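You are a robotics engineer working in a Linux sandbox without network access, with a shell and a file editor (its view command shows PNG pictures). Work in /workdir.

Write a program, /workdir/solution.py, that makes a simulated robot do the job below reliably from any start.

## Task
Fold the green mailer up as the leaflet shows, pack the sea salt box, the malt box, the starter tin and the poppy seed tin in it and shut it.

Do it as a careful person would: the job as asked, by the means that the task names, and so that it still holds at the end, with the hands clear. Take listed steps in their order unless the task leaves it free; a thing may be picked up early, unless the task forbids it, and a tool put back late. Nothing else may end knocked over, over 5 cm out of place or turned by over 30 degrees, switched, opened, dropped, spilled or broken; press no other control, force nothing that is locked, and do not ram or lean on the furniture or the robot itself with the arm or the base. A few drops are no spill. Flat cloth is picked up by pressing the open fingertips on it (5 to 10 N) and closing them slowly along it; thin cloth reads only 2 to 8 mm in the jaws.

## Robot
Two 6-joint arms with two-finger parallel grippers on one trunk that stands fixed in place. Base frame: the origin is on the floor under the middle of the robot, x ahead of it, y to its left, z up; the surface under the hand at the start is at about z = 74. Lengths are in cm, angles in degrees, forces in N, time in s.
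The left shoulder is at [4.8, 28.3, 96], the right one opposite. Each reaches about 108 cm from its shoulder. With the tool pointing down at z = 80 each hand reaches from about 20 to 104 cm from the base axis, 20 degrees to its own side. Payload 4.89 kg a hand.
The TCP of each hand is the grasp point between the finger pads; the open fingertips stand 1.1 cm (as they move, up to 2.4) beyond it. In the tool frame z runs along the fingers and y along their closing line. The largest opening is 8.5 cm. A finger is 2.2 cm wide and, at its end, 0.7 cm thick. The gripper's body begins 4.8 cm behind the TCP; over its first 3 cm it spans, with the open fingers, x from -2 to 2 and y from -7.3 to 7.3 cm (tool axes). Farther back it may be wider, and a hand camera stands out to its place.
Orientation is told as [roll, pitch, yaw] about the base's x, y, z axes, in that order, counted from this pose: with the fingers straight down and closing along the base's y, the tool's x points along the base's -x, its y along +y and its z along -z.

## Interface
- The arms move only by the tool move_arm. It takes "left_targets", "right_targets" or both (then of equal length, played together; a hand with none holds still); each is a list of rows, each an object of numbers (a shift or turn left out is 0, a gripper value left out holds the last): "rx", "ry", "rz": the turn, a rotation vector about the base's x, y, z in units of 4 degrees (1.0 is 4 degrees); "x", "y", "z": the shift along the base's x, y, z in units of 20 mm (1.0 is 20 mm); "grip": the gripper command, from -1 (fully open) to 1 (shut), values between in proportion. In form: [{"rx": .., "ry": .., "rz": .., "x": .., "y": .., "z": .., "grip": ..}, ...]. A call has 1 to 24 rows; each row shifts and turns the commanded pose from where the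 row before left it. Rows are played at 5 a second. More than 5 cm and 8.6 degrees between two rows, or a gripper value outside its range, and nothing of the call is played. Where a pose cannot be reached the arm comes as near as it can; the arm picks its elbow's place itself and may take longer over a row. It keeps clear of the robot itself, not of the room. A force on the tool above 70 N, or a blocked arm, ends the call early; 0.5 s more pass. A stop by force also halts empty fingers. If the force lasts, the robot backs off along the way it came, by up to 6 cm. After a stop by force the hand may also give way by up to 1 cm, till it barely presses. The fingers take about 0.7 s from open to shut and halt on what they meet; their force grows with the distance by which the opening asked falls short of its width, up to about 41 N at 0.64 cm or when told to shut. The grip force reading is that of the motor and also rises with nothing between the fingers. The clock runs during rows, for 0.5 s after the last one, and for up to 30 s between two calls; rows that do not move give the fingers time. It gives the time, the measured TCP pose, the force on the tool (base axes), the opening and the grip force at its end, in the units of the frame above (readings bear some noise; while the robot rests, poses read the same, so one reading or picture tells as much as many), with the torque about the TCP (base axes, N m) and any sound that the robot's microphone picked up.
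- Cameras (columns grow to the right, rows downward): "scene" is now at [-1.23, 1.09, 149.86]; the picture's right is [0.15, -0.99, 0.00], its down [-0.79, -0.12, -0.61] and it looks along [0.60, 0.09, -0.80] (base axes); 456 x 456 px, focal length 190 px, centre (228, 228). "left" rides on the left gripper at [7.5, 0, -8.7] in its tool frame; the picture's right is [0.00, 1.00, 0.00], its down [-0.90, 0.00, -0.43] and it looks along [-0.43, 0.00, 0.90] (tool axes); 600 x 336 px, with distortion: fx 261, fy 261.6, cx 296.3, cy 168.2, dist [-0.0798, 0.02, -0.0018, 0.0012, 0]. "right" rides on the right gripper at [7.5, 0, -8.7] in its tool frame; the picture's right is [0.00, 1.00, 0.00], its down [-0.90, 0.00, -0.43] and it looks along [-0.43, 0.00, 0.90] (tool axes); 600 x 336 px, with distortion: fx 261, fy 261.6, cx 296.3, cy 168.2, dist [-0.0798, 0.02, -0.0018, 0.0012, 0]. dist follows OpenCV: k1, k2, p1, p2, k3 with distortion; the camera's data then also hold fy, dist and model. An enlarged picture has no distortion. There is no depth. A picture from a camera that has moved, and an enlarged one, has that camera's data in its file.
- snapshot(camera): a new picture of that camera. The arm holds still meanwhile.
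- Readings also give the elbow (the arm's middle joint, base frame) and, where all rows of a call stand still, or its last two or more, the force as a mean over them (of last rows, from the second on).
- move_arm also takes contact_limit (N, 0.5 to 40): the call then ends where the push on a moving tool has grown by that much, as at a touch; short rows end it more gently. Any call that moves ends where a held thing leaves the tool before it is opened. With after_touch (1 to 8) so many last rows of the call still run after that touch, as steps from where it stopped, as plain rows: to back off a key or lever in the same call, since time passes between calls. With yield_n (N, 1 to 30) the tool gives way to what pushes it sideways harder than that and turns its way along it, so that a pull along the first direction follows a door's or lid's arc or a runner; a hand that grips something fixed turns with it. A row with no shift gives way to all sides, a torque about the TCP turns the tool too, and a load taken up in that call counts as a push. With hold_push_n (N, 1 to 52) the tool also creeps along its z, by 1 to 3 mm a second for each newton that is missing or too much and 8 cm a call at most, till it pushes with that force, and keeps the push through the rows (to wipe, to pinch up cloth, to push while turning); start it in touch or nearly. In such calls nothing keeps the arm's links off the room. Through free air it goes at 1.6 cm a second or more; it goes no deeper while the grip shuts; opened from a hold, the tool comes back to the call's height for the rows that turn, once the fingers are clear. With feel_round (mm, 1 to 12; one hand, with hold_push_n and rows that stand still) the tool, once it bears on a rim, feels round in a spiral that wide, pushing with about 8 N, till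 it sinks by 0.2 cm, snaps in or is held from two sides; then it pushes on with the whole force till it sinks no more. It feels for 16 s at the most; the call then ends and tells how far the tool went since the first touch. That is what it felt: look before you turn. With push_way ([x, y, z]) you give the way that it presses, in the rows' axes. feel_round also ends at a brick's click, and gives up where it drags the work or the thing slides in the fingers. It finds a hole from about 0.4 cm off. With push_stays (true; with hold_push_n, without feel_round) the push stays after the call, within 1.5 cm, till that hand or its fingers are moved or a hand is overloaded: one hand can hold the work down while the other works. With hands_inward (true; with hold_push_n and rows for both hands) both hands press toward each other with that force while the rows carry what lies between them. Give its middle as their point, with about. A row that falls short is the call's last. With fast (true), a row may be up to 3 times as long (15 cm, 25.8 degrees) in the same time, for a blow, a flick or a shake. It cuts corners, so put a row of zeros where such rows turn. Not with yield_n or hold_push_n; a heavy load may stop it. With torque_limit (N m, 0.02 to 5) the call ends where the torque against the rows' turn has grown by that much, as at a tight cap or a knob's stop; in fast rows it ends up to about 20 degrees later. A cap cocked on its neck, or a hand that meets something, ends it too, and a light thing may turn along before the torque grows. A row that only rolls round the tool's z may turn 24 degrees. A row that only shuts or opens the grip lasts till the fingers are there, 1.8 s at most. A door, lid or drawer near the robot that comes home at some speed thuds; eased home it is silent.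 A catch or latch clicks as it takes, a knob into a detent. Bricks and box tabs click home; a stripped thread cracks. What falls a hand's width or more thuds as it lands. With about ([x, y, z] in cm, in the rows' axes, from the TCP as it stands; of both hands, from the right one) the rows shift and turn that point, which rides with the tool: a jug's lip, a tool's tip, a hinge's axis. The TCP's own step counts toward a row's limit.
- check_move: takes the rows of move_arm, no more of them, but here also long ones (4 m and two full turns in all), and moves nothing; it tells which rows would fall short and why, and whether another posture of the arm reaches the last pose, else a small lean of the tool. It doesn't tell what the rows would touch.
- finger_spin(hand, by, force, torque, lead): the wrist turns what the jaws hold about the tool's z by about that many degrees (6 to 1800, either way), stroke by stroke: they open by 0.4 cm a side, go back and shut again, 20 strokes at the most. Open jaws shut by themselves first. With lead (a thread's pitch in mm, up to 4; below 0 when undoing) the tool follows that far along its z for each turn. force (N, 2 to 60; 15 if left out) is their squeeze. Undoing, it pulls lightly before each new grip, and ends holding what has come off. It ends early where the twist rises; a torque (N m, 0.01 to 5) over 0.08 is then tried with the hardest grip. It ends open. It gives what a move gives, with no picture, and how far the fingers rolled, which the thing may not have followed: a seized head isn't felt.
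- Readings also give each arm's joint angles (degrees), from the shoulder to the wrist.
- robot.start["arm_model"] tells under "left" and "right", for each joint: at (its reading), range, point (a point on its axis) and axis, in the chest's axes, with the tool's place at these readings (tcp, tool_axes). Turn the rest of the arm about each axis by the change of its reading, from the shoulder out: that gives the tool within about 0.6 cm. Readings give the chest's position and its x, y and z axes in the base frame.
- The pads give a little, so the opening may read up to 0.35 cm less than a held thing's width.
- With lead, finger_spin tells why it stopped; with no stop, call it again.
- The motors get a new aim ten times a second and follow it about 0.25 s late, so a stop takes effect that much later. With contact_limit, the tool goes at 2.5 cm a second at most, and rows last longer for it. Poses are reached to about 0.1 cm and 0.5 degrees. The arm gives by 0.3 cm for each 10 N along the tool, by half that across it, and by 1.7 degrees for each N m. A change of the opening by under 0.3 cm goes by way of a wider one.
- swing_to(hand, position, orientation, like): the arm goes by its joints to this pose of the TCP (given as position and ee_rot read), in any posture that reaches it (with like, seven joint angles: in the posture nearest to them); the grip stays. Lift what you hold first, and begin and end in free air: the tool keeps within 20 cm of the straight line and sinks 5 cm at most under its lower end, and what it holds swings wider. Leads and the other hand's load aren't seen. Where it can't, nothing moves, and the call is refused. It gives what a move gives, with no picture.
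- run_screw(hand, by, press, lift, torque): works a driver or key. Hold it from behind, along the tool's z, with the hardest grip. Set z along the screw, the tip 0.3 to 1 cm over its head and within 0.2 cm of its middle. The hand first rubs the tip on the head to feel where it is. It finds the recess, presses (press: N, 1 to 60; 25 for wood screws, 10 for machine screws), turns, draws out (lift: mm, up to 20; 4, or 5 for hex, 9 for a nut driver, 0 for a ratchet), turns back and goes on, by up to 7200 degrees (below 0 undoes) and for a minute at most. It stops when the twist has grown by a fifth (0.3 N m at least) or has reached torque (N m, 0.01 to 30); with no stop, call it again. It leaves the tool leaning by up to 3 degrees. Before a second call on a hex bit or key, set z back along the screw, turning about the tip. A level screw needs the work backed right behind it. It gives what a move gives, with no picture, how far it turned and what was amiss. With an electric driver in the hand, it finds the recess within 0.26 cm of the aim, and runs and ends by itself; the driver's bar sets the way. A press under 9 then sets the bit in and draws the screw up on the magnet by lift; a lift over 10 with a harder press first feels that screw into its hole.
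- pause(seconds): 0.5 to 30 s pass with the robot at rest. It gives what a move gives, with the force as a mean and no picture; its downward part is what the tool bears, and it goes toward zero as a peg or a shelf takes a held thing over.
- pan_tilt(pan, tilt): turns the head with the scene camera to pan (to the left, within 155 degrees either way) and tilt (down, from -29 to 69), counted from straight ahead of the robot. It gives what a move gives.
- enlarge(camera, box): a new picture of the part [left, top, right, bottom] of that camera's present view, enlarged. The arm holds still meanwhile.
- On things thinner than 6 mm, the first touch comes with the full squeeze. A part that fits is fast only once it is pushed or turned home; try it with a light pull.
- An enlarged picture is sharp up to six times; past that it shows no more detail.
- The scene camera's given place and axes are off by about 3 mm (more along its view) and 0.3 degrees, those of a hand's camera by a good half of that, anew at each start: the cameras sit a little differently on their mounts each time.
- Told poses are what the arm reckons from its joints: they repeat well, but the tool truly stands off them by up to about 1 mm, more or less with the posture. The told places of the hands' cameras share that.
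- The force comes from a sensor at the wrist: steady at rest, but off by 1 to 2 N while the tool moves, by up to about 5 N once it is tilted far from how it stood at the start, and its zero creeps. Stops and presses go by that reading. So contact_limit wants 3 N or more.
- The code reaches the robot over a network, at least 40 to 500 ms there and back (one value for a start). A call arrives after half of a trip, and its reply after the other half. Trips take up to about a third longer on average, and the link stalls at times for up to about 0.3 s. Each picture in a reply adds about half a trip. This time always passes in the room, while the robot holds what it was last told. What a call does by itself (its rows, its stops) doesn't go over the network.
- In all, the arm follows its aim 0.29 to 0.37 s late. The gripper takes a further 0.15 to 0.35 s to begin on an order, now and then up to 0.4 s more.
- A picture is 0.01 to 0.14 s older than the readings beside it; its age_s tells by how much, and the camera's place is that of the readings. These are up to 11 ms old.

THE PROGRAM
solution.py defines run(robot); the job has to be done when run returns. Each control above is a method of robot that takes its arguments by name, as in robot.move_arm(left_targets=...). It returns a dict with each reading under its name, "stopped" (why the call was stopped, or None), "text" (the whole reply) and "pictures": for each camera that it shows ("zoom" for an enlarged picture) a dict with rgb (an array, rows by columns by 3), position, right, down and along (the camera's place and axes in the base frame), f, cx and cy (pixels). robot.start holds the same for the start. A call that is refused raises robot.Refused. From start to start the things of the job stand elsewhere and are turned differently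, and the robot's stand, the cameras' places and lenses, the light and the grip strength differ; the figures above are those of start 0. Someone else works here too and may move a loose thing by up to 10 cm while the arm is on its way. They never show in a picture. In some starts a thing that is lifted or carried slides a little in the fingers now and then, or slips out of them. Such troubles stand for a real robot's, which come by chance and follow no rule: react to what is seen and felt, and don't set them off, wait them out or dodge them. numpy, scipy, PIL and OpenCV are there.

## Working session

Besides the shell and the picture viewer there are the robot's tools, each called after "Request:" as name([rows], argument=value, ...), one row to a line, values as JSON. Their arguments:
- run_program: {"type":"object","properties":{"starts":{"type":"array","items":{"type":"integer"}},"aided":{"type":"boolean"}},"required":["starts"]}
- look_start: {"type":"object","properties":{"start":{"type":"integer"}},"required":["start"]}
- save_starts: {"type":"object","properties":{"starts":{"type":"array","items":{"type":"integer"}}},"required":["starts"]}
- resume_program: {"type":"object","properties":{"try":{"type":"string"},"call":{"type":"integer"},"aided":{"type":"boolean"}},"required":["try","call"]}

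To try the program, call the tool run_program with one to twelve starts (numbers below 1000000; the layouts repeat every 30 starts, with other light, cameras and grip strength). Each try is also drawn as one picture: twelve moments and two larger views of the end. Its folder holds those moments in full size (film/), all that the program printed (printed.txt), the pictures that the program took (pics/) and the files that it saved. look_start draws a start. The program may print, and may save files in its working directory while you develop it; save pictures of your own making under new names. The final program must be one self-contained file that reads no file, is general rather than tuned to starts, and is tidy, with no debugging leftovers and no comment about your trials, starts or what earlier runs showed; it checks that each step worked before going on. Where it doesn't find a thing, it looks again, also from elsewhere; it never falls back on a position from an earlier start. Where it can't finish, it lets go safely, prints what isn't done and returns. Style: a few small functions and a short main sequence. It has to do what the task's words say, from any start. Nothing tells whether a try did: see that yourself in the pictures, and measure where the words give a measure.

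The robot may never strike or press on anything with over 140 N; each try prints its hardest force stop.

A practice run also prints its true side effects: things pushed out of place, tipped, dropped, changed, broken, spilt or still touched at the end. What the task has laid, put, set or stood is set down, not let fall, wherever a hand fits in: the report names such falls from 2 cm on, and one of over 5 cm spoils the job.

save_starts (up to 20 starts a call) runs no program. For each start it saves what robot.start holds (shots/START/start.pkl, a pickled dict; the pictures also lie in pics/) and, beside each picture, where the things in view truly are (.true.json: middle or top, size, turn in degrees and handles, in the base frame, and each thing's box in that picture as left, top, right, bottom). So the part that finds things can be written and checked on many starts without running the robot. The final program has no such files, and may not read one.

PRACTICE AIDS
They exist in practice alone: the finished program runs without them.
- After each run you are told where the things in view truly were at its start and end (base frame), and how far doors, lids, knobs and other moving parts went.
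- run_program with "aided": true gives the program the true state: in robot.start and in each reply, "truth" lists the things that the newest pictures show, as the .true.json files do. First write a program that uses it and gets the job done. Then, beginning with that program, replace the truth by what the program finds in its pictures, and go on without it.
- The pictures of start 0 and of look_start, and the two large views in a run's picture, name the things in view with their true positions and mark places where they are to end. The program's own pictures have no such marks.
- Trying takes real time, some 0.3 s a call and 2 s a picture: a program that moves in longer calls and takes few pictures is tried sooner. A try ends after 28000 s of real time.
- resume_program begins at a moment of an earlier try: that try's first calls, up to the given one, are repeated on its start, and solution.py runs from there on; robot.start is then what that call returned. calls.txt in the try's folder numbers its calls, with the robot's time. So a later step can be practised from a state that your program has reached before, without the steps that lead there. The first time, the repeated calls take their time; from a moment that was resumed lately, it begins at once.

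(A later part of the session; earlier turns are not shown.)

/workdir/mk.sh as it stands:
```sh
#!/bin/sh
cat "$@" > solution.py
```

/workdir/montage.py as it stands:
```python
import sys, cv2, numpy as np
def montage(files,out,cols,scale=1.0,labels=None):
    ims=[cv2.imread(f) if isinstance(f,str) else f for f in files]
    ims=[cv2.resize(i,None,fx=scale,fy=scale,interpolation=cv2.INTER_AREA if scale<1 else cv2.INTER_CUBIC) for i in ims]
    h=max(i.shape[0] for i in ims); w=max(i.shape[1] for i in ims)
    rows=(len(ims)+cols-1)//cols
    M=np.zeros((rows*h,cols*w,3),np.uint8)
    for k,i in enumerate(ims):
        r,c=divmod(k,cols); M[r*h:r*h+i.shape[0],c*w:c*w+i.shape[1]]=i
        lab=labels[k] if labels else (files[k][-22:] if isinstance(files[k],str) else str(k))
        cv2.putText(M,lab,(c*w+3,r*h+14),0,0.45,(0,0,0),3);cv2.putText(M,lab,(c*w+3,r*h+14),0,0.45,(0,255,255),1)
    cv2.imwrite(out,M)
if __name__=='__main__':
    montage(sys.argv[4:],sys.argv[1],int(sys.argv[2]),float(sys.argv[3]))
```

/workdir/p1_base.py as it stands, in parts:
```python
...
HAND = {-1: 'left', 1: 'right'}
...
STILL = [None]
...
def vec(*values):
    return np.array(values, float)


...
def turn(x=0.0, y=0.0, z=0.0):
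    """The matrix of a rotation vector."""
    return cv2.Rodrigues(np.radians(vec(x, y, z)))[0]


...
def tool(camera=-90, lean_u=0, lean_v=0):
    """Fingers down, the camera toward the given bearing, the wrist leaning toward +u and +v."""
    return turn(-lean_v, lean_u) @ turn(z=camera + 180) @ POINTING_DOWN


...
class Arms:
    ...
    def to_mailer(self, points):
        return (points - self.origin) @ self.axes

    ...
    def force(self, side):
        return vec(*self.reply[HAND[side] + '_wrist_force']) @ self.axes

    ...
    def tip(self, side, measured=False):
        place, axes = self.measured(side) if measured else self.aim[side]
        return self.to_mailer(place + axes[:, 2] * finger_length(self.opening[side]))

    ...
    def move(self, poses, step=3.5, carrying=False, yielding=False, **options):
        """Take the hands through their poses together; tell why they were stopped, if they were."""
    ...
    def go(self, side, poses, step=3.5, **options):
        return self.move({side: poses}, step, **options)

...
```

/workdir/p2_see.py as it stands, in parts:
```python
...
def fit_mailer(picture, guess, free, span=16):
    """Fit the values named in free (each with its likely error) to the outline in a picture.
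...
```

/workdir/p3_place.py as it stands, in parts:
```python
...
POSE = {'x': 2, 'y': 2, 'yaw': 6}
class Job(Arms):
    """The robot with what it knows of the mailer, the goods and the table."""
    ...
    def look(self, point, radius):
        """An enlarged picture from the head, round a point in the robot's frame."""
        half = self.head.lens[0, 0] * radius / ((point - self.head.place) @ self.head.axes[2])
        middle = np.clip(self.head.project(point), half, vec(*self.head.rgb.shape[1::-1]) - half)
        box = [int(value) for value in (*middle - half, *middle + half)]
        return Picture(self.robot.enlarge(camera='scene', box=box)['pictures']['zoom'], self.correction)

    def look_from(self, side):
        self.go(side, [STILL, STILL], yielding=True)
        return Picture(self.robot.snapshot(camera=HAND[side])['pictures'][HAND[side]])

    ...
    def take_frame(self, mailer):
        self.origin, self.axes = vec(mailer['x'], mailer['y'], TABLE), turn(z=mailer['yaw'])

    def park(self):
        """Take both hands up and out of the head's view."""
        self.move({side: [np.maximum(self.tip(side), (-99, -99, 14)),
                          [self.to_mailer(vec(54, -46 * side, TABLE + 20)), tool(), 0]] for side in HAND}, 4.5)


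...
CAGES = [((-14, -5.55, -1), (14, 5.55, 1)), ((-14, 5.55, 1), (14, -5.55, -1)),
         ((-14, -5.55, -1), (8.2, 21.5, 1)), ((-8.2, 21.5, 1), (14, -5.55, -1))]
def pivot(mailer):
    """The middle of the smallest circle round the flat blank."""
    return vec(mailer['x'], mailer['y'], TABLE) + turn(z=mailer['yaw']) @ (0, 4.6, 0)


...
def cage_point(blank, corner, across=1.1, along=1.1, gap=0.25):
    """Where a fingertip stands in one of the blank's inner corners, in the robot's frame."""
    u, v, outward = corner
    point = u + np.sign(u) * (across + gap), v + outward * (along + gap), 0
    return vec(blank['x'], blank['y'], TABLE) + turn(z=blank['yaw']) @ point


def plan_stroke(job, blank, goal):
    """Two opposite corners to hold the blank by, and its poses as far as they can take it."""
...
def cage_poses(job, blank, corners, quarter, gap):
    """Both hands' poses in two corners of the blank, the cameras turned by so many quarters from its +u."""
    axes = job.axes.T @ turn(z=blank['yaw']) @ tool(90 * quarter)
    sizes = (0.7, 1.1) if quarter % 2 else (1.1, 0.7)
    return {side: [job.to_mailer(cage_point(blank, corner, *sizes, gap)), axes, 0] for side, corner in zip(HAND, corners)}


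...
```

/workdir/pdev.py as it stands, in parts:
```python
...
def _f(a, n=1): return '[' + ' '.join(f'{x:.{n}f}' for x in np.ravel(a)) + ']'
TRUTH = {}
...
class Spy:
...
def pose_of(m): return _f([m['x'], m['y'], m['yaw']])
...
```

Request:
run_program(starts=[4], aided=true)

```text
start 4: the program ran to its end; ended at 95 s after 59 calls; force stops 0; side effects: none; picture: runs/052_start4/film.png
truly, at the start (base frame, cm): green mailer middle [75.7, 7.0, 74.1], turned -95.0 degrees; sea salt box middle [95.3, 34.7, 74.9], turned -99.0 degrees; green mailer inside top [76.1, 7.0, 74.3], turned -95.0 degrees; malt box middle [67.9, -25.3, 74.9], turned -175.0 degrees; starter tin middle [71.2, 38.0, 74.9], turned 126.0 degrees; poppy seed tin middle [83.9, -13.9, 74.9], turned -163.0 degrees; blue handle middle [70.9, 56.0, 77.0], turned 0.0 degrees; green mailer left front ear middle [68.5, 19.1, 74.1], turned to -0.0 degrees (shut 90.0, open 0.0); green mailer left inner wall middle [77.4, 26.1, 74.1], turned to 0.0 degrees (shut 90.0, open 0.0); green mailer left wall top middle [77.1, 22.8, 74.1], turned to 0.0 degrees (shut 90.0, open 0.0); red handle middle [80.9, 55.0, 77.0], turned 0.0 degrees; green mailer left outer wall middle [76.8, 19.4, 74.1], turned to -0.0 degrees (shut 90.0, open 0.0); yellow handle middle [69.9, 64.5, 77.0], turned 0.0 degrees; green mailer right front ear middle [66.4, -3.5, 74.1], turned to -0.0 degrees (shut 90.0, open 0.0); green mailer right inner wall middle [74.0, -12.0, 74.1], turned to 0.0 degrees (shut 90.0, open 0.0); green mailer right wall top middle [74.3, -8.7, 74.1], turned to 0.0 degrees (shut 90.0, open 0.0)
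truly, at the end (base frame, cm): green mailer middle [66.9, 4.3, 74.2], turned -92.0 degrees; sea salt box middle [95.3, 34.7, 74.9], turned -99.0 degrees; green mailer inside top [67.3, 4.3, 74.3], turned -92.0 degrees; malt box middle [67.9, -25.3, 74.9], turned -175.0 degrees; starter tin middle [71.2, 38.0, 74.9], turned 126.0 degrees; poppy seed tin middle [83.8, -20.4, 74.9], turned -169.0 degrees; blue handle middle [70.9, 56.0, 77.0], turned 0.0 degrees; blue t-shirt middle [74.7, -53.5, 76.2], its own corners (two of the hem, then the upper outer ends) [[79.8, -51.2, 74.3], [74.3, -54.1, 74.2], [71.5, -47.3, 74.1], [79.1, -65.0, 74.1]], the middle of its top edge [70.2, -57.0, 74.2], 22% lying open; yellow handle middle [69.9, 64.5, 77.0], turned 0.0 degrees; red handle middle [80.9, 55.0, 77.0], turned 0.0 degrees; green mailer left inner wall middle [67.7, 23.4, 74.2], turned to -0.0 degrees (shut 90.0, open 0.0); green mailer left front ear middle [59.1, 16.0, 74.1], turned to -0.0 degrees (shut 90.0, open 0.0); green mailer left outer wall middle [67.4, 16.7, 74.2], turned to -0.0 degrees (shut 90.0, open 0.0); green mailer right inner wall middle [66.2, -14.7, 74.2], turned to 0.0 degrees (shut 90.0, open 0.0); carrying post middle [91.4, 61.0, 80.8], turned -90.0 degrees; green mailer right wall top middle [66.3, -11.4, 74.2], turned to 0.3 degrees (shut 90.0, open 0.0)
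truly, parts that move: green mailer left front ear turns from 90 (shut) to 0 (open) degrees: -0 at the start, -0.1 to -0 on the way, -0 at the end; green mailer left inner wall turns from 90 (shut) to 0 (open) degrees: 0 at the start, 0 to 0 on the way, -0 at the end; green mailer left wall top turns from 90 (shut) to 0 (open) degrees: 0 at the start, 0 to 0 on the way, -0 at the end; green mailer left outer wall turns from 90 (shut) to 0 (open) degrees: -0 at the start, -0 to -0 on the way, -0 at the end; green mailer right front ear turns from 90 (shut) to 0 (open) degrees: -0 at the start, -0 to -0 on the way, -0 at the end; green mailer right inner wall turns from 90 (shut) to 0 (open) degrees: 0 at the start, 0 to 0 on the way, 0 at the end; green mailer right wall top turns from 90 (shut) to 0 (open) degrees: 0 at the start, 0 to 0.3 on the way, 0.3 at the end; green mailer left back ear turns from 90 (shut) to 0 (open) degrees: 0 at the start, 0 to 0 on the way, 0 at the end
20s #11 calibrate edge [59.90 -0.25] corr [-0.05 -0.19 0.00]
22s #15 choose_goal [66.9 4.0 -90.2] from [75.7 6.9 -95.3] err [0.07 0.01] -0.3 | malt[68 -25]m0.06 e[-0.0 -0.2] popp[84 -14]m0.19 e[0.5 -0.2] sea [96 35]m0.09 e[0.3 -0.1] star[72 38]m0.12 e[0.4 0.0]
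36s #25 pick_up [-84.8 8.0 4.9] w4.88 popp[84 -14]m0.10 e[0.3 -0.0]
44s #29 put_down True [24.4 17.2 0.6]
69s #42 slide_blank ((-14, -5.55, -1), (14, 5.55, 1)) from [75.7 6.9 -95.3] to [66.9 4.0 -90.2] l[-15.5 -7.5 0.3] F[1 3 6] w0.0 r[15.6 7.5 0.1] F[-0 -1 0] w0.0 None
91s #55 slide_blank ((-14, -5.55, -1), (14, 5.55, 1)) from [67.5 4.7 -95.3] to [66.9 4.0 -90.3] l[-15.5 -7.6 0.0] F[0 0 -0] w0.0 r[15.6 7.5 0.1] F[-0 -1 1] w0.0 None
94s #59 place_blank [66.8 4.2 -92.4] err [0.10 -0.08] -0.4 |
```

```bash
cd /workdir && sed -n 32,43p runs/052_start4/calls.txt | tr '\n' ';'; cat > main.py <<'E'
def run(robot):
    job = Job(Spy(robot))
    job.edge = vec(59.9,-0.25); goal={'x':66.9,'y':4,'z':74,'yaw':-90.25}; job.take_frame(goal)
    job.mailer={'x':75.75,'y':6.95,'z':74,'yaw':-95.3}; job.correction=(np.eye(3),vec(-0.05,-0.19,0))
    corners,poses=plan_stroke(job,job.mailer,goal); start=job.mailer; quarter=3
    wide = cage_poses(job, start, corners, quarter, 1.2)
    lift = {}
    for side, (point, _, _) in wide.items():
        job.go(side, [point + (0, 0, 0.8)], 0.5, contact_limit=5)
        touched = job.go(side, [point - (0, 0, 0.35)], 0.12, contact_limit=4)
        print('touch',_f(job.tip(side),2),_f(job.force(side)))
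        lift[side] = vec(0, 0, job.tip(side)[2] + 0.08 if touched else 0.1)
        job.go(side, [point + lift[side]]); print('lifted',_f(job.tip(side,True),2),_f(job.force(side)))
    for pose in [start]+poses:
        cage=cage_poses(job, pose, corners, quarter, 0.25)
        job.move({side: [[cage[side][0] + lift[side], cage[side][1]]] for side in HAND}, 1, contact_limit=10)
        job.look(pivot(pose),26); m=TRUTH['green mailer']
        print(pose_of(pose),m['centre'],m['yaw'],*[f"{_f(job.tip(s,True),2)} {_f(job.force(s))}" for s in HAND])
    job.look_from(-1)
E
./mk.sh p1_base.py p2_see.py p3_place.py pdev.py main.py
```

```text
32 47.9 s enlarge;33 48.1 s enlarge;34 52.1 s move_arm;35 52.2 s enlarge;36 53.8 s move_arm;37 56.5 s move_arm;38 57.5 s move_arm;39 59.0 s move_arm;40 61.5 s move_arm;41 62.4 s move_arm;42 68.9 s move_arm;43 72.5 s move_arm;
```

Request:
resume_program(try="052_start4", call=35, aided=true)

```text
start 4: the program ran to its end; ended at 75 s after 21 calls; force stops 0; side effects: kit box left front ear is still touched; picture: runs/053_start4/film.png
truly, at the start (base frame, cm): green mailer middle [75.7, 7.0, 74.1], turned -95.0 degrees; sea salt box middle [95.3, 34.7, 74.9], turned -99.0 degrees; green mailer inside top [76.1, 7.0, 74.3], turned -95.0 degrees; malt box middle [67.9, -25.3, 74.9], turned -175.0 degrees; starter tin middle [71.2, 38.0, 74.9], turned 126.0 degrees; poppy seed tin middle [83.9, -13.9, 74.9], turned -163.0 degrees; blue handle middle [70.9, 56.0, 77.0], turned 0.0 degrees; green mailer left front ear middle [68.5, 19.1, 74.1], turned to -0.0 degrees (shut 90.0, open 0.0); green mailer left inner wall middle [77.4, 26.1, 74.1], turned to 0.0 degrees (shut 90.0, open 0.0); green mailer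 left wall top middle [77.1, 22.8, 74.1], turned to 0.0 degrees (shut 90.0, open 0.0); red handle middle [80.9, 55.0, 77.0], turned 0.0 degrees; green mailer left outer wall middle [76.8, 19.4, 74.1], turned to -0.0 degrees (shut 90.0, open 0.0); yellow handle middle [69.9, 64.5, 77.0], turned 0.0 degrees; green mailer right front ear middle [66.4, -3.5, 74.1], turned to -0.0 degrees (shut 90.0, open 0.0); green mailer right inner wall middle [74.0, -12.0, 74.1], turned to 0.0 degrees (shut 90.0, open 0.0); green mailer right wall top middle [74.3, -8.7, 74.1], turned to 0.0 degrees (shut 90.0, open 0.0)
truly, at the end (base frame, cm): green mailer middle [68.2, 4.3, 74.2], turned -95.0 degrees; sea salt box middle [95.3, 34.7, 74.9], turned -99.0 degrees; green mailer inside top [68.6, 4.2, 74.3], turned -95.0 degrees; malt box middle [67.9, -25.3, 74.9], turned -175.0 degrees; starter tin middle [71.2, 38.0, 74.9], turned 126.0 degrees; poppy seed tin middle [83.8, -20.4, 74.9], turned -169.0 degrees; green mailer left front ear middle [60.9, 16.3, 74.1], turned to -0.1 degrees (shut 90.0, open 0.0); green mailer right back ear middle [75.5, -7.8, 74.2], turned to 0.0 degrees (shut 90.0, open 0.0); green mailer right wall top middle [66.9, -11.5, 74.2], turned to 0.0 degrees (shut 90.0, open 0.0); green mailer right outer wall middle [67.2, -8.1, 74.2], turned to -0.0 degrees (shut 90.0, open 0.0); green mailer right inner wall middle [66.6, -14.8, 74.2], turned to 0.0 degrees (shut 90.0, open 0.0); green mailer left outer wall middle [69.3, 16.6, 74.2], turned to 0.0 degrees (shut 90.0, open 0.0); green mailer left wall top middle [69.5, 20.0, 74.2], turned to -0.0 degrees (shut 90.0, open 0.0); green mailer right lid wing middle [84.0, -7.6, 74.2], turned to 0.0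 degrees (shut 90.0, open 0.0); green mailer front wall middle [59.8, 5.0, 74.2], turned to -0.1 degrees (shut 90.0, open 0.0); green mailer back wall middle [76.6, 3.5, 74.2], turned to 0.0 degrees (shut 90.0, open 0.0)
truly, parts that move: green mailer left front ear turns from 90 (shut) to 0 (open) degrees: -0 at the start, -0.1 to -0 on the way, -0.1 at the end; green mailer left inner wall turns from 90 (shut) to 0 (open) degrees: 0 at the start, 0 to 0 on the way, -0 at the end; green mailer left wall top turns from 90 (shut) to 0 (open) degrees: 0 at the start, 0 to 0 on the way, -0 at the end; green mailer left outer wall turns from 90 (shut) to 0 (open) degrees: -0 at the start, -0 to -0 on the way, 0 at the end; green mailer right front ear turns from 90 (shut) to 0 (open) degrees: -0 at the start, -0 to -0 on the way, -0 at the end; green mailer right inner wall turns from 90 (shut) to 0 (open) degrees: 0 at the start, 0 to 0 on the way, 0 at the end; green mailer right wall top turns from 90 (shut) to 0 (open) degrees: 0 at the start, 0 to 0 on the way, 0 at the end; green mailer left back ear turns from 90 (shut) to 0 (open) degrees: 0 at the start, 0 to 0 on the way, 0 at the end
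touch [-19.57 2.40 -0.01] [-1.0 -0.0 0.4]
lifted [-19.49 2.43 0.10] [-0.4 0.4 0.0]
touch [13.51 15.26 0.03] [0.1 -0.4 1.7]
lifted [13.51 15.27 0.12] [0.1 0.0 0.5]
[75.8 7.0 -95.3] [75.7, 7.0, 74.1] -95.0 [-18.50 3.26 0.03] [-0.7 0.7 -0.6] [12.55 14.34 0.08] [0.2 -0.1 0.5]
[74.0 6.4 -94.3] [74.6, 6.4, 74.2] -96.0 [-17.82 1.27 0.03] [-1.1 0.6 -0.4] [13.03 12.82 0.08] [-0.5 0.3 0.4]
[72.2 5.8 -93.3] [73.1, 5.8, 74.2] -96.0 [-17.10 -0.71 0.20] [-0.8 2.0 3.6] [13.56 11.31 0.09] [-0.5 0.2 0.8]
[70.4 5.2 -92.3] [71.4, 5.3, 74.2] -96.0 [-16.39 -2.73 0.24] [-1.4 2.6 4.1] [14.03 9.87 0.08] [-0.6 -0.1 0.2]
[68.7 4.6 -91.3] [69.8, 4.8, 74.2] -95.0 [-15.71 -4.83 0.24] [-1.5 2.7 4.8] [14.49 8.38 0.09] [-0.3 0.2 0.5]
[66.9 4.0 -90.2] [68.2, 4.3, 74.2] -95.0 [-15.01 -6.90 0.27] [-0.9 3.0 4.9] [14.97 6.88 0.10] [0.1 0.3 0.4]
```

```bash
cd /workdir && cat > main.py <<'E'
def run(robot):
    job = Job(Spy(robot))
    job.edge = vec(59.9,-0.25); job.take_frame({'x':66.9,'y':4,'yaw':-90.25}); job.correction=(np.eye(3),vec(-0.05,-0.19,0))
    A={'x':75,'y':7,'z':74,'yaw':-95}; B={'x':68,'y':4,'z':74,'yaw':-85}; now=A
    for ci,quarter,dz in ((0,3,-0.08),(0,2,0.08),(2,3,0.08),(1,3,0.08),(0,2,-0.08)):
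      for goal in (B,A):
        corners=CAGES[ci]
        job.move({s:[job.tip(s)*(1,1,0)+(0,0,8)] for s in HAND})
        job.park()
        start,_=fit_mailer(job.look(pivot(now),28),now,POSE,span=24)
        poses=[{k:start[k]+(goal[k]-start[k])*t for k in goal} for t in np.linspace(0,1,6)]
        wide = cage_poses(job, start, corners, quarter, 1.2)
        job.move({side: [[point + (0, 0, 12), axes, 0], point + (0, 0, 1),point+(0,0,0.3)] for side, (point, axes, _) in wide.items()}, 4)
        job.move({side: [point+(0,0,dz+0.02)] for side, (point, axes, _) in wide.items()}, 0.2)
        o=''
        for part in (poses[:3],poses[3:]):
            cages=[cage_poses(job, pose, corners, quarter, 0.25) for pose in part]
            job.move({side: [[c[side][0] + (0,0,dz+0.02), c[side][1]] for c in cages] for side in HAND}, 1, contact_limit=12)
            o+=' | '+' '.join(f"{job.tip(s,True)[2]:.2f}{_f(job.force(s),0)}" for s in HAND)
        job.look(pivot(goal),26); m=TRUTH['green mailer']; now={'x':m['centre'][0],'y':m['centre'][1],'z':74,'yaw':m['yaw']}
        print(ci,quarter,dz,_f([now[k]-goal[k] for k in POSE]),o)
E
./mk.sh p1_base.py p2_see.py p3_place.py pdev.py main.py
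```

```text
(no output)
```

Request:
resume_program(try="052_start4", call=35, aided=true)

```text
start 4: the program crashed; ended at 121 s after 37 calls; force stops 0; side effects: none; picture: runs/054_start4/film.png
truly, at the start (base frame, cm): green mailer middle [75.7, 7.0, 74.1], turned -95.0 degrees; sea salt box middle [95.3, 34.7, 74.9], turned -99.0 degrees; green mailer inside top [76.1, 7.0, 74.3], turned -95.0 degrees; malt box middle [67.9, -25.3, 74.9], turned -175.0 degrees; starter tin middle [71.2, 38.0, 74.9], turned 126.0 degrees; poppy seed tin middle [83.9, -13.9, 74.9], turned -163.0 degrees; blue handle middle [70.9, 56.0, 77.0], turned 0.0 degrees; green mailer left front ear middle [68.5, 19.1, 74.1], turned to -0.0 degrees (shut 90.0, open 0.0); green mailer left inner wall middle [77.4, 26.1, 74.1], turned to 0.0 degrees (shut 90.0, open 0.0); green mailer left wall top middle [77.1, 22.8, 74.1], turned to 0.0 degrees (shut 90.0, open 0.0); red handle middle [80.9, 55.0, 77.0], turned 0.0 degrees; green mailer left outer wall middle [76.8, 19.4, 74.1], turned to -0.0 degrees (shut 90.0, open 0.0); yellow handle middle [69.9, 64.5, 77.0], turned 0.0 degrees; green mailer right front ear middle [66.4, -3.5, 74.1], turned to -0.0 degrees (shut 90.0, open 0.0); green mailer right inner wall middle [74.0, -12.0, 74.1], turned to 0.0 degrees (shut 90.0, open 0.0); green mailer right wall top middle [74.3, -8.7, 74.1], turned to 0.0 degrees (shut 90.0, open 0.0)
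truly, at the end (base frame, cm): green mailer middle [72.8, 6.3, 74.2], turned -91.0 degrees; sea salt box middle [95.3, 34.7, 74.9], turned -99.0 degrees; green mailer inside top [73.2, 6.3, 74.3], turned -91.0 degrees; starter tin middle [71.2, 38.0, 74.9], turned 126.0 degrees; poppy seed tin middle [83.8, -20.4, 74.9], turned -169.0 degrees; green mailer left front ear middle [64.6, 17.7, 74.2], turned to 0.3 degrees (shut 90.0, open 0.0); green mailer left wall top middle [73.0, 22.0, 74.2], turned to -0.1 degrees (shut 90.0, open 0.0); green mailer left outer wall middle [72.9, 18.7, 74.2], turned to 0.0 degrees (shut 90.0, open 0.0); green mailer left inner wall middle [73.0, 25.4, 74.2], turned to 0.1 degrees (shut 90.0, open 0.0); green mailer front wall middle [64.4, 6.4, 74.2], turned to 0.1 degrees (shut 90.0, open 0.0); green mailer right lid wing middle [89.4, -4.4, 74.2], turned to 0.0 degrees (shut 90.0, open 0.0); green mailer left back ear middle [81.2, 17.5, 74.2], turned to 0.0 degrees (shut 90.0, open 0.0); green mailer right back ear middle [81.0, -5.2, 74.2], turned to 0.0 degrees (shut 90.0, open 0.0); green mailer lid middle [89.5, 6.1, 74.2], turned to 0.0 degrees (shut 90.0, open 0.0); green mailer tuck flap middle [97.4, 6.0, 74.1], turned to 0.0 degrees (shut 90.0, open 0.0); green mailer back wall middle [81.2, 6.2, 74.2], turned to -0.0 degrees (shut 90.0, open 0.0)
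truly, parts that move: green mailer left front ear turns from 90 (shut) to 0 (open) degrees: -0 at the start, -0 to 0.5 on the way, 0.3 at the end; green mailer left inner wall turns from 90 (shut) to 0 (open) degrees: 0 at the start, 0 to 0.1 on the way, 0.1 at the end; green mailer left wall top turns from 90 (shut) to 0 (open) degrees: 0 at the start, -0.1 to 0.5 on the way, -0.1 at the end; green mailer left outer wall turns from 90 (shut) to 0 (open) degrees: -0 at the start, -0 to -0 on the way, 0 at the end; green mailer right front ear turns from 90 (shut) to 0 (open) degrees: -0 at the start, -0 to -0 on the way, 0 at the end; green mailer right inner wall turns from 90 (shut) to 0 (open) degrees: 0 at the start, 0 to 0 on the way, 0 at the end; green mailer right wall top turns from 90 (shut) to 0 (open) degrees: 0 at the start, 0 to 0 on the way, 0 at the end; green mailer right back ear turns from 90 (shut) to 0 (open) degrees: 0 at the start, 0 to 0.2 on the way, 0 at the end
0 3 -0.08 [0.9 0.0 -3.0]  | 0.02[-0 1 -0] 0.02[-1 1 3] | 0.00[-1 1 0] 0.00[1 1 3]
0 3 -0.08 [-4.7 -2.0 4.0]  | 0.01[0 1 -0] 0.02[-1 1 2] | 0.00[-0 0 -0] 0.03[-1 1 3]
0 2 0.08 [0.9 0.0 -2.0]  | 0.08[-0 1 -0] 0.03[-0 2 2] | 0.09[-0 1 -0] 0.00[-0 2 3]
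0 2 0.08 [-2.2 -0.7 4.0]  | 0.23[1 -1 5] 0.01[0 -1 3] | 0.28[-1 1 2] 0.04[0 -0 0]
   text: ['right hand out of reach, approached as far as the arm can: row 15 (row 15: joint 3 at its end (1 is at the shoulder); short by 3.9 cm and 0.0 degrees)']
Traceback (most recent call last):
  File "solution.py", line 895, in run
    job.move({side: [[point + (0, 0, 12), axes, 0], point + (0, 0, 1),point+(0,0,0.3)] for side, (point, axes, _) in wide.items()}, 4)
    ~~~~~~~~^^^^^^^^^^^^^^^^^^^^^^^^^^^^^^^^^^^^^^^^^^^^^^^^^^^^^^^^^^^^^^^^^^^^^^^^^^^^^^^^^^^^^^^^^^^^^^^^^^^^^^^^^^^^^^^^^^^^^^^^^^
  File "solution.py", line 169, in move
    raise Trouble('a hand did not get to its place')
<run_path>.Trouble: a hand did not get to its place
```

```bash
cd /workdir && cat runs/054_start4/calls.txt | sed -n 36,60p | cut -c1-150; python3 montage.py v/m.png 3 1.0 $(ls runs/054_start4/pics/*zoom.png | tail -9 | head -6)
```

```text
36 52.4 s snapshot
37 53.7 s move_arm
38 57.4 s move_arm
39 57.5 s enlarge
40 61.6 s move_arm
41 62.7 s move_arm
42 65.8 s move_arm
43 69.2 s move_arm
44 69.3 s enlarge
45 70.8 s move_arm
46 74.1 s move_arm
47 74.2 s enlarge
48 78.1 s move_arm
49 79.2 s move_arm
50 81.2 s move_arm
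51 82.9 s move_arm
52 83.0 s enlarge
53 84.4 s move_arm
54 87.5 s move_arm
55 87.6 s enlarge
56 91.7 s move_arm
57 92.7 s move_arm
58 94.6 s move_arm
59 96.4 s move_arm
60 96.5 s enlarge
```

View /workdir/v/m.png

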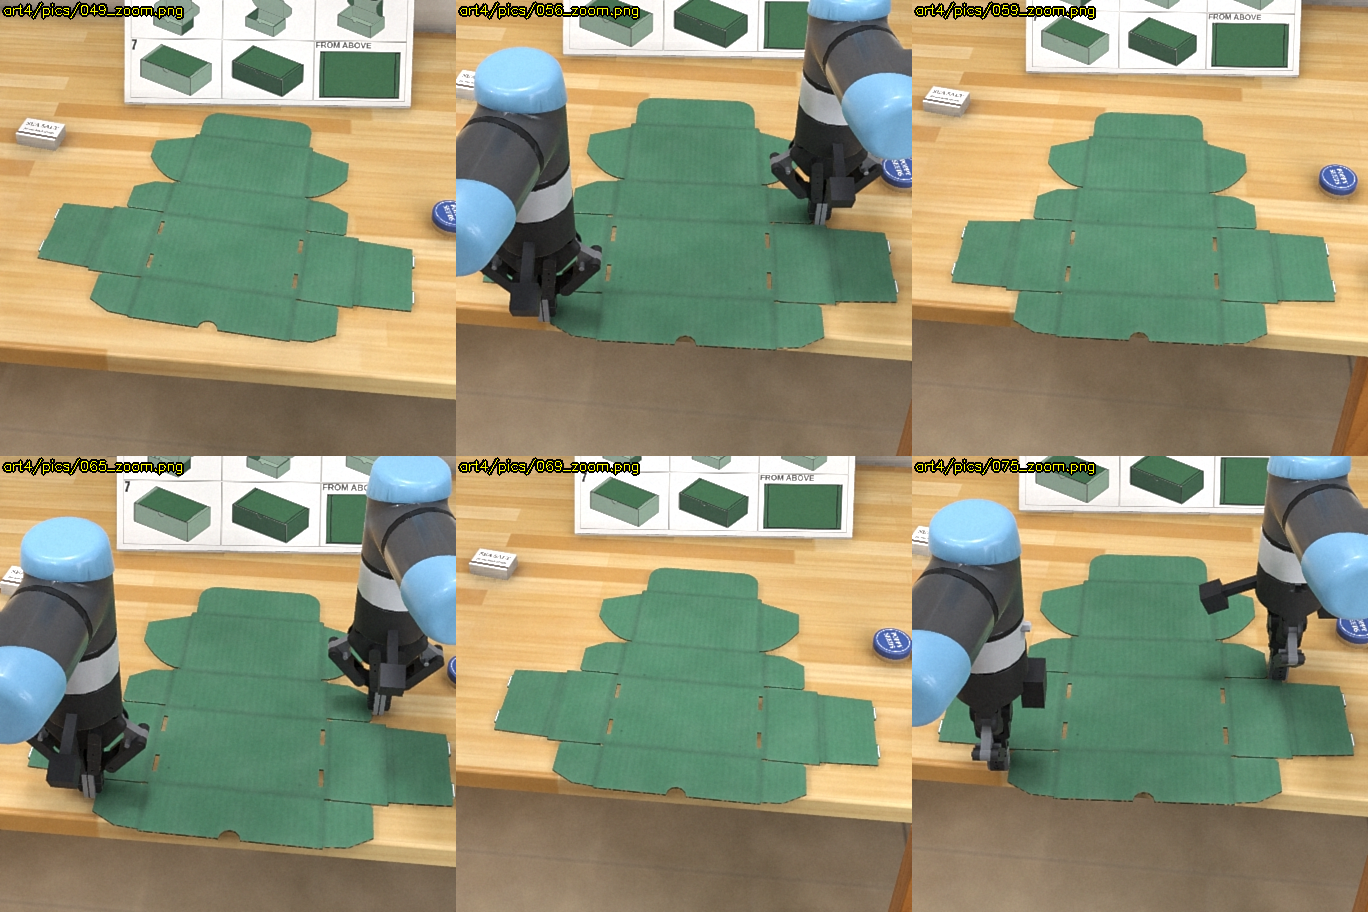

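```bash
cd /workdir && cat > main.py <<'E'
def run(robot):
    job = Job(Spy(robot))
    job.take_frame({'x':60,'y':4,'yaw':-90})
    job.move({s:[job.tip(s)*(1,1,0)+(0,0,8)] for s in HAND})
    for cam in (-90,180):
        job.go(-1,[[vec(-24,3,5),tool(cam),0],vec(-24,3,0.6)])
        job.go(-1,[vec(-24,3,-0.4)],0.1,contact_limit=4); print('table',_f(job.tip(-1),2),_f(job.force(-1)))
        job.go(-1,[vec(-24,3,1),vec(-24,-2,1)])
        for d in (0.1,0.2,0.3,0.45,0.7,1.2):
            job.go(-1,[vec(-24,-2,-d),STILL],1); f0=job.force(-1)
            st=job.go(-1,[vec(-24,0,-d)],0.1,contact_limit=3)
            print(cam,d,bool(st),_f(job.tip(-1,True),2),_f(job.force(-1)-f0))
            job.go(-1,[job.tip(-1)+(0,-2,0.3)],1)
        job.go(-1,[vec(-24,-2,5)])
E
./mk.sh p1_base.py p2_see.py p3_place.py pdev.py main.py
```

```text
(no output)
```

Request:
resume_program(try="052_start4", call=35)

```text
start 4: the program ran to its end; ended at 138 s after 46 calls; force stops 0; side effects: none; picture: runs/055_start4/film.png
truly, at the start (base frame, cm): green mailer middle [75.7, 7.0, 74.1], turned -95.0 degrees; sea salt box middle [95.3, 34.7, 74.9], turned -99.0 degrees; green mailer inside top [76.1, 7.0, 74.3], turned -95.0 degrees; malt box middle [67.9, -25.3, 74.9], turned -175.0 degrees; starter tin middle [71.2, 38.0, 74.9], turned 126.0 degrees; poppy seed tin middle [83.9, -13.9, 74.9], turned -163.0 degrees; blue handle middle [70.9, 56.0, 77.0], turned 0.0 degrees; green mailer left front ear middle [68.5, 19.1, 74.1], turned to -0.0 degrees (shut 90.0, open 0.0); green mailer left inner wall middle [77.4, 26.1, 74.1], turned to 0.0 degrees (shut 90.0, open 0.0); green mailer left wall top middle [77.1, 22.8, 74.1], turned to 0.0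 degrees (shut 90.0, open 0.0); red handle middle [80.9, 55.0, 77.0], turned 0.0 degrees; green mailer left outer wall middle [76.8, 19.4, 74.1], turned to -0.0 degrees (shut 90.0, open 0.0); yellow handle middle [69.9, 64.5, 77.0], turned 0.0 degrees; green mailer right front ear middle [66.4, -3.5, 74.1], turned to -0.0 degrees (shut 90.0, open 0.0); green mailer right inner wall middle [74.0, -12.0, 74.1], turned to 0.0 degrees (shut 90.0, open 0.0); green mailer right wall top middle [74.3, -8.7, 74.1], turned to 0.0 degrees (shut 90.0, open 0.0)
truly, at the end (base frame, cm): green mailer middle [75.7, 7.0, 74.1], turned -95.0 degrees; sea salt box middle [95.3, 34.7, 74.9], turned -99.0 degrees; green mailer inside top [76.1, 7.0, 74.3], turned -95.0 degrees; malt box middle [67.9, -25.3, 74.9], turned -175.0 degrees; starter tin middle [71.2, 38.0, 74.9], turned 126.0 degrees; poppy seed tin middle [83.8, -20.4, 74.9], turned -169.0 degrees; green mailer right back ear middle [83.0, -5.0, 74.1], turned to 0.0 degrees (shut 90.0, open 0.0); green mailer right wall top middle [74.3, -8.7, 74.1], turned to 0.0 degrees (shut 90.0, open 0.0); green mailer right inner wall middle [74.0, -12.0, 74.1], turned to 0.0 degrees (shut 90.0, open 0.0); green mailer right outer wall middle [74.6, -5.3, 74.1], turned to -0.0 degrees (shut 90.0, open 0.0); green mailer right lid wing middle [91.5, -4.9, 74.1], turned to 0.0 degrees (shut 90.0, open 0.0); green mailer left front ear middle [68.5, 19.1, 74.1], turned to -0.0 degrees (shut 90.0, open 0.0); green mailer back wall middle [84.2, 6.3, 74.1], turned to -0.0 degrees (shut 90.0, open 0.0); green mailer right front ear middle [66.4, -3.5, 74.1], turned to -0.0 degrees (shut 90.0, open 0.0); green mailer left inner wall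 middle [77.4, 26.1, 74.1], turned to 0.0 degrees (shut 90.0, open 0.0); green mailer lid middle [92.4, 5.5, 74.1], turned to -0.0 degrees (shut 90.0, open 0.0)
truly, parts that move: green mailer left front ear turns from 90 (shut) to 0 (open) degrees: -0 at the start, -0 to -0 on the way, -0 at the end; green mailer left inner wall turns from 90 (shut) to 0 (open) degrees: 0 at the start, 0 to 0 on the way, 0 at the end; green mailer left wall top turns from 90 (shut) to 0 (open) degrees: 0 at the start, 0 to 0 on the way, 0 at the end; green mailer left outer wall turns from 90 (shut) to 0 (open) degrees: -0 at the start, -0 to -0 on the way, -0 at the end; green mailer right front ear turns from 90 (shut) to 0 (open) degrees: -0 at the start, -0 to -0 on the way, -0 at the end; green mailer right inner wall turns from 90 (shut) to 0 (open) degrees: 0 at the start, 0 to 0 on the way, 0 at the end; green mailer right wall top turns from 90 (shut) to 0 (open) degrees: 0 at the start, 0 to 0 on the way, 0 at the end; green mailer right back ear turns from 90 (shut) to 0 (open) degrees: 0 at the start, 0 to 0 on the way, 0 at the end
table [-24.01 2.94 -0.01] [-0.4 0.9 0.6]
-90 0.1 True [-23.96 -1.22 -0.12] [-0.0 -0.7 -1.0]
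-90 0.2 True [-24.05 -1.23 -0.16] [-0.3 -0.9 0.5]
-90 0.3 True [-23.95 -1.21 -0.29] [0.0 -0.3 -0.3]
-90 0.45 True [-24.06 -1.22 -0.49] [0.1 -0.5 -0.1]
-90 0.7 True [-23.94 -1.23 -0.67] [0.2 -0.3 -0.5]
-90 1.2 True [-24.05 -1.22 -1.25] [-0.4 0.2 0.0]
table [-23.93 3.02 0.00] [-0.4 0.6 0.7]
180 0.1 True [-24.03 -0.64 -0.08] [-0.3 -0.6 0.1]
180 0.2 True [-24.00 -0.72 -0.19] [-0.0 -1.0 -0.1]
180 0.3 True [-23.97 -0.71 -0.35] [0.6 -1.8 -0.4]
180 0.45 True [-24.01 -0.72 -0.45] [-0.3 -0.6 0.7]
180 0.7 True [-24.05 -1.20 -0.67] [0.6 -0.5 -0.3]
180 1.2 True [-23.94 -1.37 -1.25] [-0.1 -0.3 0.3]
```

```bash
cd /workdir
cat > main.py <<'E'
def run(robot):
    job = Job(Spy(robot))
    job.edge = vec(59.9,-0.25); job.take_frame({'x':66.9,'y':4,'yaw':-90.25}); job.correction=(np.eye(3),vec(-0.05,-0.19,0))
    A={'x':76,'y':6,'z':74,'yaw':-97}; B={'x':71,'y':3,'z':74,'yaw':-80}; now=A
    def cage(blank,corners,cam,gap):
        R=tool(cam); ex=[1.1*abs(R[i,0])+0.65*abs(R[i,1]) for i in (0,1)]
        return {s:[job.to_mailer(cage_point(blank,c,*ex,gap)),job.axes.T@turn(z=blank['yaw'])@R,0] for s,c in zip(HAND,corners)}
    for ci,cam,dz,step in ((0,-45,0.1,1),(0,-135,0.1,1),(1,-70,0.1,1),(1,-90,0.1,0.4),(0,-90,0.1,0.4)):
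      for goal in (B,A):
        corners=CAGES[ci]
        job.move({s:[job.tip(s)*(1,1,0)+(0,0,6)] for s in HAND})
        start,_=fit_mailer(job.look(pivot(now),28),now,POSE,span=24)
        poses=[{k:start[k]+(goal[k]-start[k])*t for k in goal} for t in np.linspace(0,1,6)]
        wide = cage(start, corners, cam, 1.2)
        job.move({side: [[point + (0, 0, 6), axes, 0], point + (0, 0, 1),point+(0,0,0.4)] for side, (point, axes, _) in wide.items()}, 4)
        job.move({side: [point+(0,0,dz)] for side, (point, axes, _) in wide.items()}, 0.2)
        o=''
        for part in (poses[:3],poses[3:]):
            cages=[cage(pose, corners, cam, 0.25) for pose in part]
            st=job.move({side: [[c[side][0] + (0,0,dz), c[side][1]] for c in cages] for side in HAND}, step, contact_limit=12)
            o+=' | '+' '.join(f"{job.tip(s,True)[2]:.2f}{_f(job.force(s),0)}" for s in HAND)+(' '+st[:40] if st else '')
        job.look(pivot(goal),26); m=TRUTH['green mailer']; now={'x':m['centre'][0],'y':m['centre'][1],'z':74,'yaw':m['yaw']}
        print(ci,cam,dz,_f([now[k]-goal[k] for k in POSE]),o)
E
./mk.sh p1_base.py p2_see.py p3_place.py pdev.py main.py
```

```text
(no output)
```

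Request:
resume_program(try="052_start4", call=35, aided=true)

```text
start 4: the program ran to its end; ended at 160 s after 71 calls; force stops 0; side effects: kit box right back ear is still touched; kit box left side is still touched; picture: runs/056_start4/film.png
truly, at the start (base frame, cm): green mailer middle [75.7, 7.0, 74.1], turned -95.0 degrees; sea salt box middle [95.3, 34.7, 74.9], turned -99.0 degrees; green mailer inside top [76.1, 7.0, 74.3], turned -95.0 degrees; malt box middle [67.9, -25.3, 74.9], turned -175.0 degrees; starter tin middle [71.2, 38.0, 74.9], turned 126.0 degrees; poppy seed tin middle [83.9, -13.9, 74.9], turned -163.0 degrees; blue handle middle [70.9, 56.0, 77.0], turned 0.0 degrees; green mailer left front ear middle [68.5, 19.1, 74.1], turned to -0.0 degrees (shut 90.0, open 0.0); green mailer left inner wall middle [77.4, 26.1, 74.1], turned to 0.0 degrees (shut 90.0, open 0.0); green mailer left wall top middle [77.1, 22.8, 74.1], turned to 0.0 degrees (shut 90.0, open 0.0); red handle middle [80.9, 55.0, 77.0], turned 0.0 degrees; green mailer left outer wall middle [76.8, 19.4, 74.1], turned to -0.0 degrees (shut 90.0, open 0.0); yellow handle middle [69.9, 64.5, 77.0], turned 0.0 degrees; green mailer right front ear middle [66.4, -3.5, 74.1], turned to -0.0 degrees (shut 90.0, open 0.0); green mailer right inner wall middle [74.0, -12.0, 74.1], turned to 0.0 degrees (shut 90.0, open 0.0); green mailer right wall top middle [74.3, -8.7, 74.1], turned to 0.0 degrees (shut 90.0, open 0.0)
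truly, at the end (base frame, cm): green mailer middle [75.6, 5.6, 74.2], turned -97.0 degrees; green mailer inside top [76.0, 5.5, 74.3], turned -97.0 degrees; malt box middle [67.9, -25.3, 74.9], turned -175.0 degrees; starter tin middle [71.2, 38.0, 74.9], turned 126.0 degrees; poppy seed tin middle [83.8, -20.4, 74.9], turned -169.0 degrees; green mailer right back ear middle [82.4, -6.7, 74.1], turned to -0.0 degrees (shut 90.0, open 0.0); green mailer left front ear middle [68.7, 17.9, 74.2], turned to 0.0 degrees (shut 90.0, open 0.0); green mailer left wall top middle [77.5, 21.2, 74.2], turned to -0.1 degrees (shut 90.0, open 0.0); green mailer left outer wall middle [77.1, 17.9, 74.2], turned to 0.0 degrees (shut 90.0, open 0.0); green mailer right wall top middle [73.6, -10.1, 74.2], turned to 0.0 degrees (shut 90.0, open 0.0); green mailer right outer wall middle [74.1, -6.7, 74.2], turned to 0.0 degrees (shut 90.0, open 0.0); green mailer left inner wall middle [78.0, 24.5, 74.2], turned to 0.1 degrees (shut 90.0, open 0.0); green mailer right inner wall middle [73.2, -13.4, 74.2], turned to 0.1 degrees (shut 90.0, open 0.0); green mailer right lid wing middle [91.0, -6.9, 74.2], turned to 0.0 degrees (shut 90.0, open 0.0); green mailer back wall middle [84.0, 4.5, 74.2], turned to 0.0 degrees (shut 90.0, open 0.0); green mailer front wall middle [67.2, 6.6, 74.2], turned to 0.0 degrees (shut 90.0, open 0.0)
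truly, parts that move: green mailer left front ear turns from 90 (shut) to 0 (open) degrees: -0 at the start, -0.1 to 0.1 on the way, 0 at the end; green mailer left inner wall turns from 90 (shut) to 0 (open) degrees: 0 at the start, 0 to 0.3 on the way, 0.1 at the end; green mailer left wall top turns from 90 (shut) to 0 (open) degrees: 0 at the start, -0.2 to 0.4 on the way, -0.1 at the end; green mailer left outer wall turns from 90 (shut) to 0 (open) degrees: -0 at the start, -0 to 0.1 on the way, 0 at the end; green mailer right front ear turns from 90 (shut) to 0 (open) degrees: -0 at the start, -0 to 0.3 on the way, 0.3 at the end; green mailer right inner wall turns from 90 (shut) to 0 (open) degrees: 0 at the start, 0 to 0.1 on the way, 0.1 at the end; green mailer right wall top turns from 90 (shut) to 0 (open) degrees: 0 at the start, -0.1 to 0 on the way, 0 at the end; green mailer right back ear turns from 90 (shut) to 0 (open) degrees: 0 at the start, 0 to 0.1 on the way, -0 at the end
0 -45 0.1 [1.5 1.2 -4.0]  | 0.28[-2 2 5] 0.06[-0 0 0] | 0.27[-2 2 5] 0.11[-0 0 1]
0 -45 0.1 [-1.3 -0.4 4.0]  | 0.29[1 -2 5] 0.08[-0 -0 0] | 0.27[2 -2 6] 0.14[-0 -0 0]
0 -135 0.1 [1.2 0.9 -4.0]  | 0.28[-1 1 2] 0.11[0 0 0] | 0.26[-2 3 6] 0.10[-0 -0 0]
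0 -135 0.1 [-2.0 -1.0 6.0]  | 0.26[0 -2 5] 0.12[-0 -0 0] | 0.28[-1 2 3] 0.23[0 -0 2] stopped in row 6 (left hand): the force 
1 -70 0.1 [0.5 0.3 1.0]  | 0.01[-0 1 -0] 0.05[-1 -0 0] | -0.02[-1 2 1] 0.01[-0 -1 0]
1 -70 0.1 [-0.9 0.0 2.0]  | 0.00[-1 -0 1] 0.04[0 -0 0] | -0.02[-0 -1 2] 0.01[0 -0 0]
1 -90 0.1 [0.5 0.1 1.0]  | -0.02[-0 0 -0] 0.04[-0 -0 0] | 0.00[-0 0 -0] 0.01[-0 -0 0]
1 -90 0.1 [-1.8 -0.5 6.0]  | 0.00[0 -1 0] 0.03[0 0 -0] | 0.01[-3 1 -0] 0.03[2 -1 0] stopped in row 9 (right hand): the force
0 -90 0.1 [0.9 0.3 -2.0]  | 0.00[-1 1 -0] 0.03[-0 0 0] | 0.27[-2 2 4] 0.07[-0 -0 0]
0 -90 0.1 [-0.4 -0.4 0.0]  | 0.05[-0 -1 -0] 0.08[0 -0 0] | 0.05[0 -0 -0] 0.27[1 -0 4]
```

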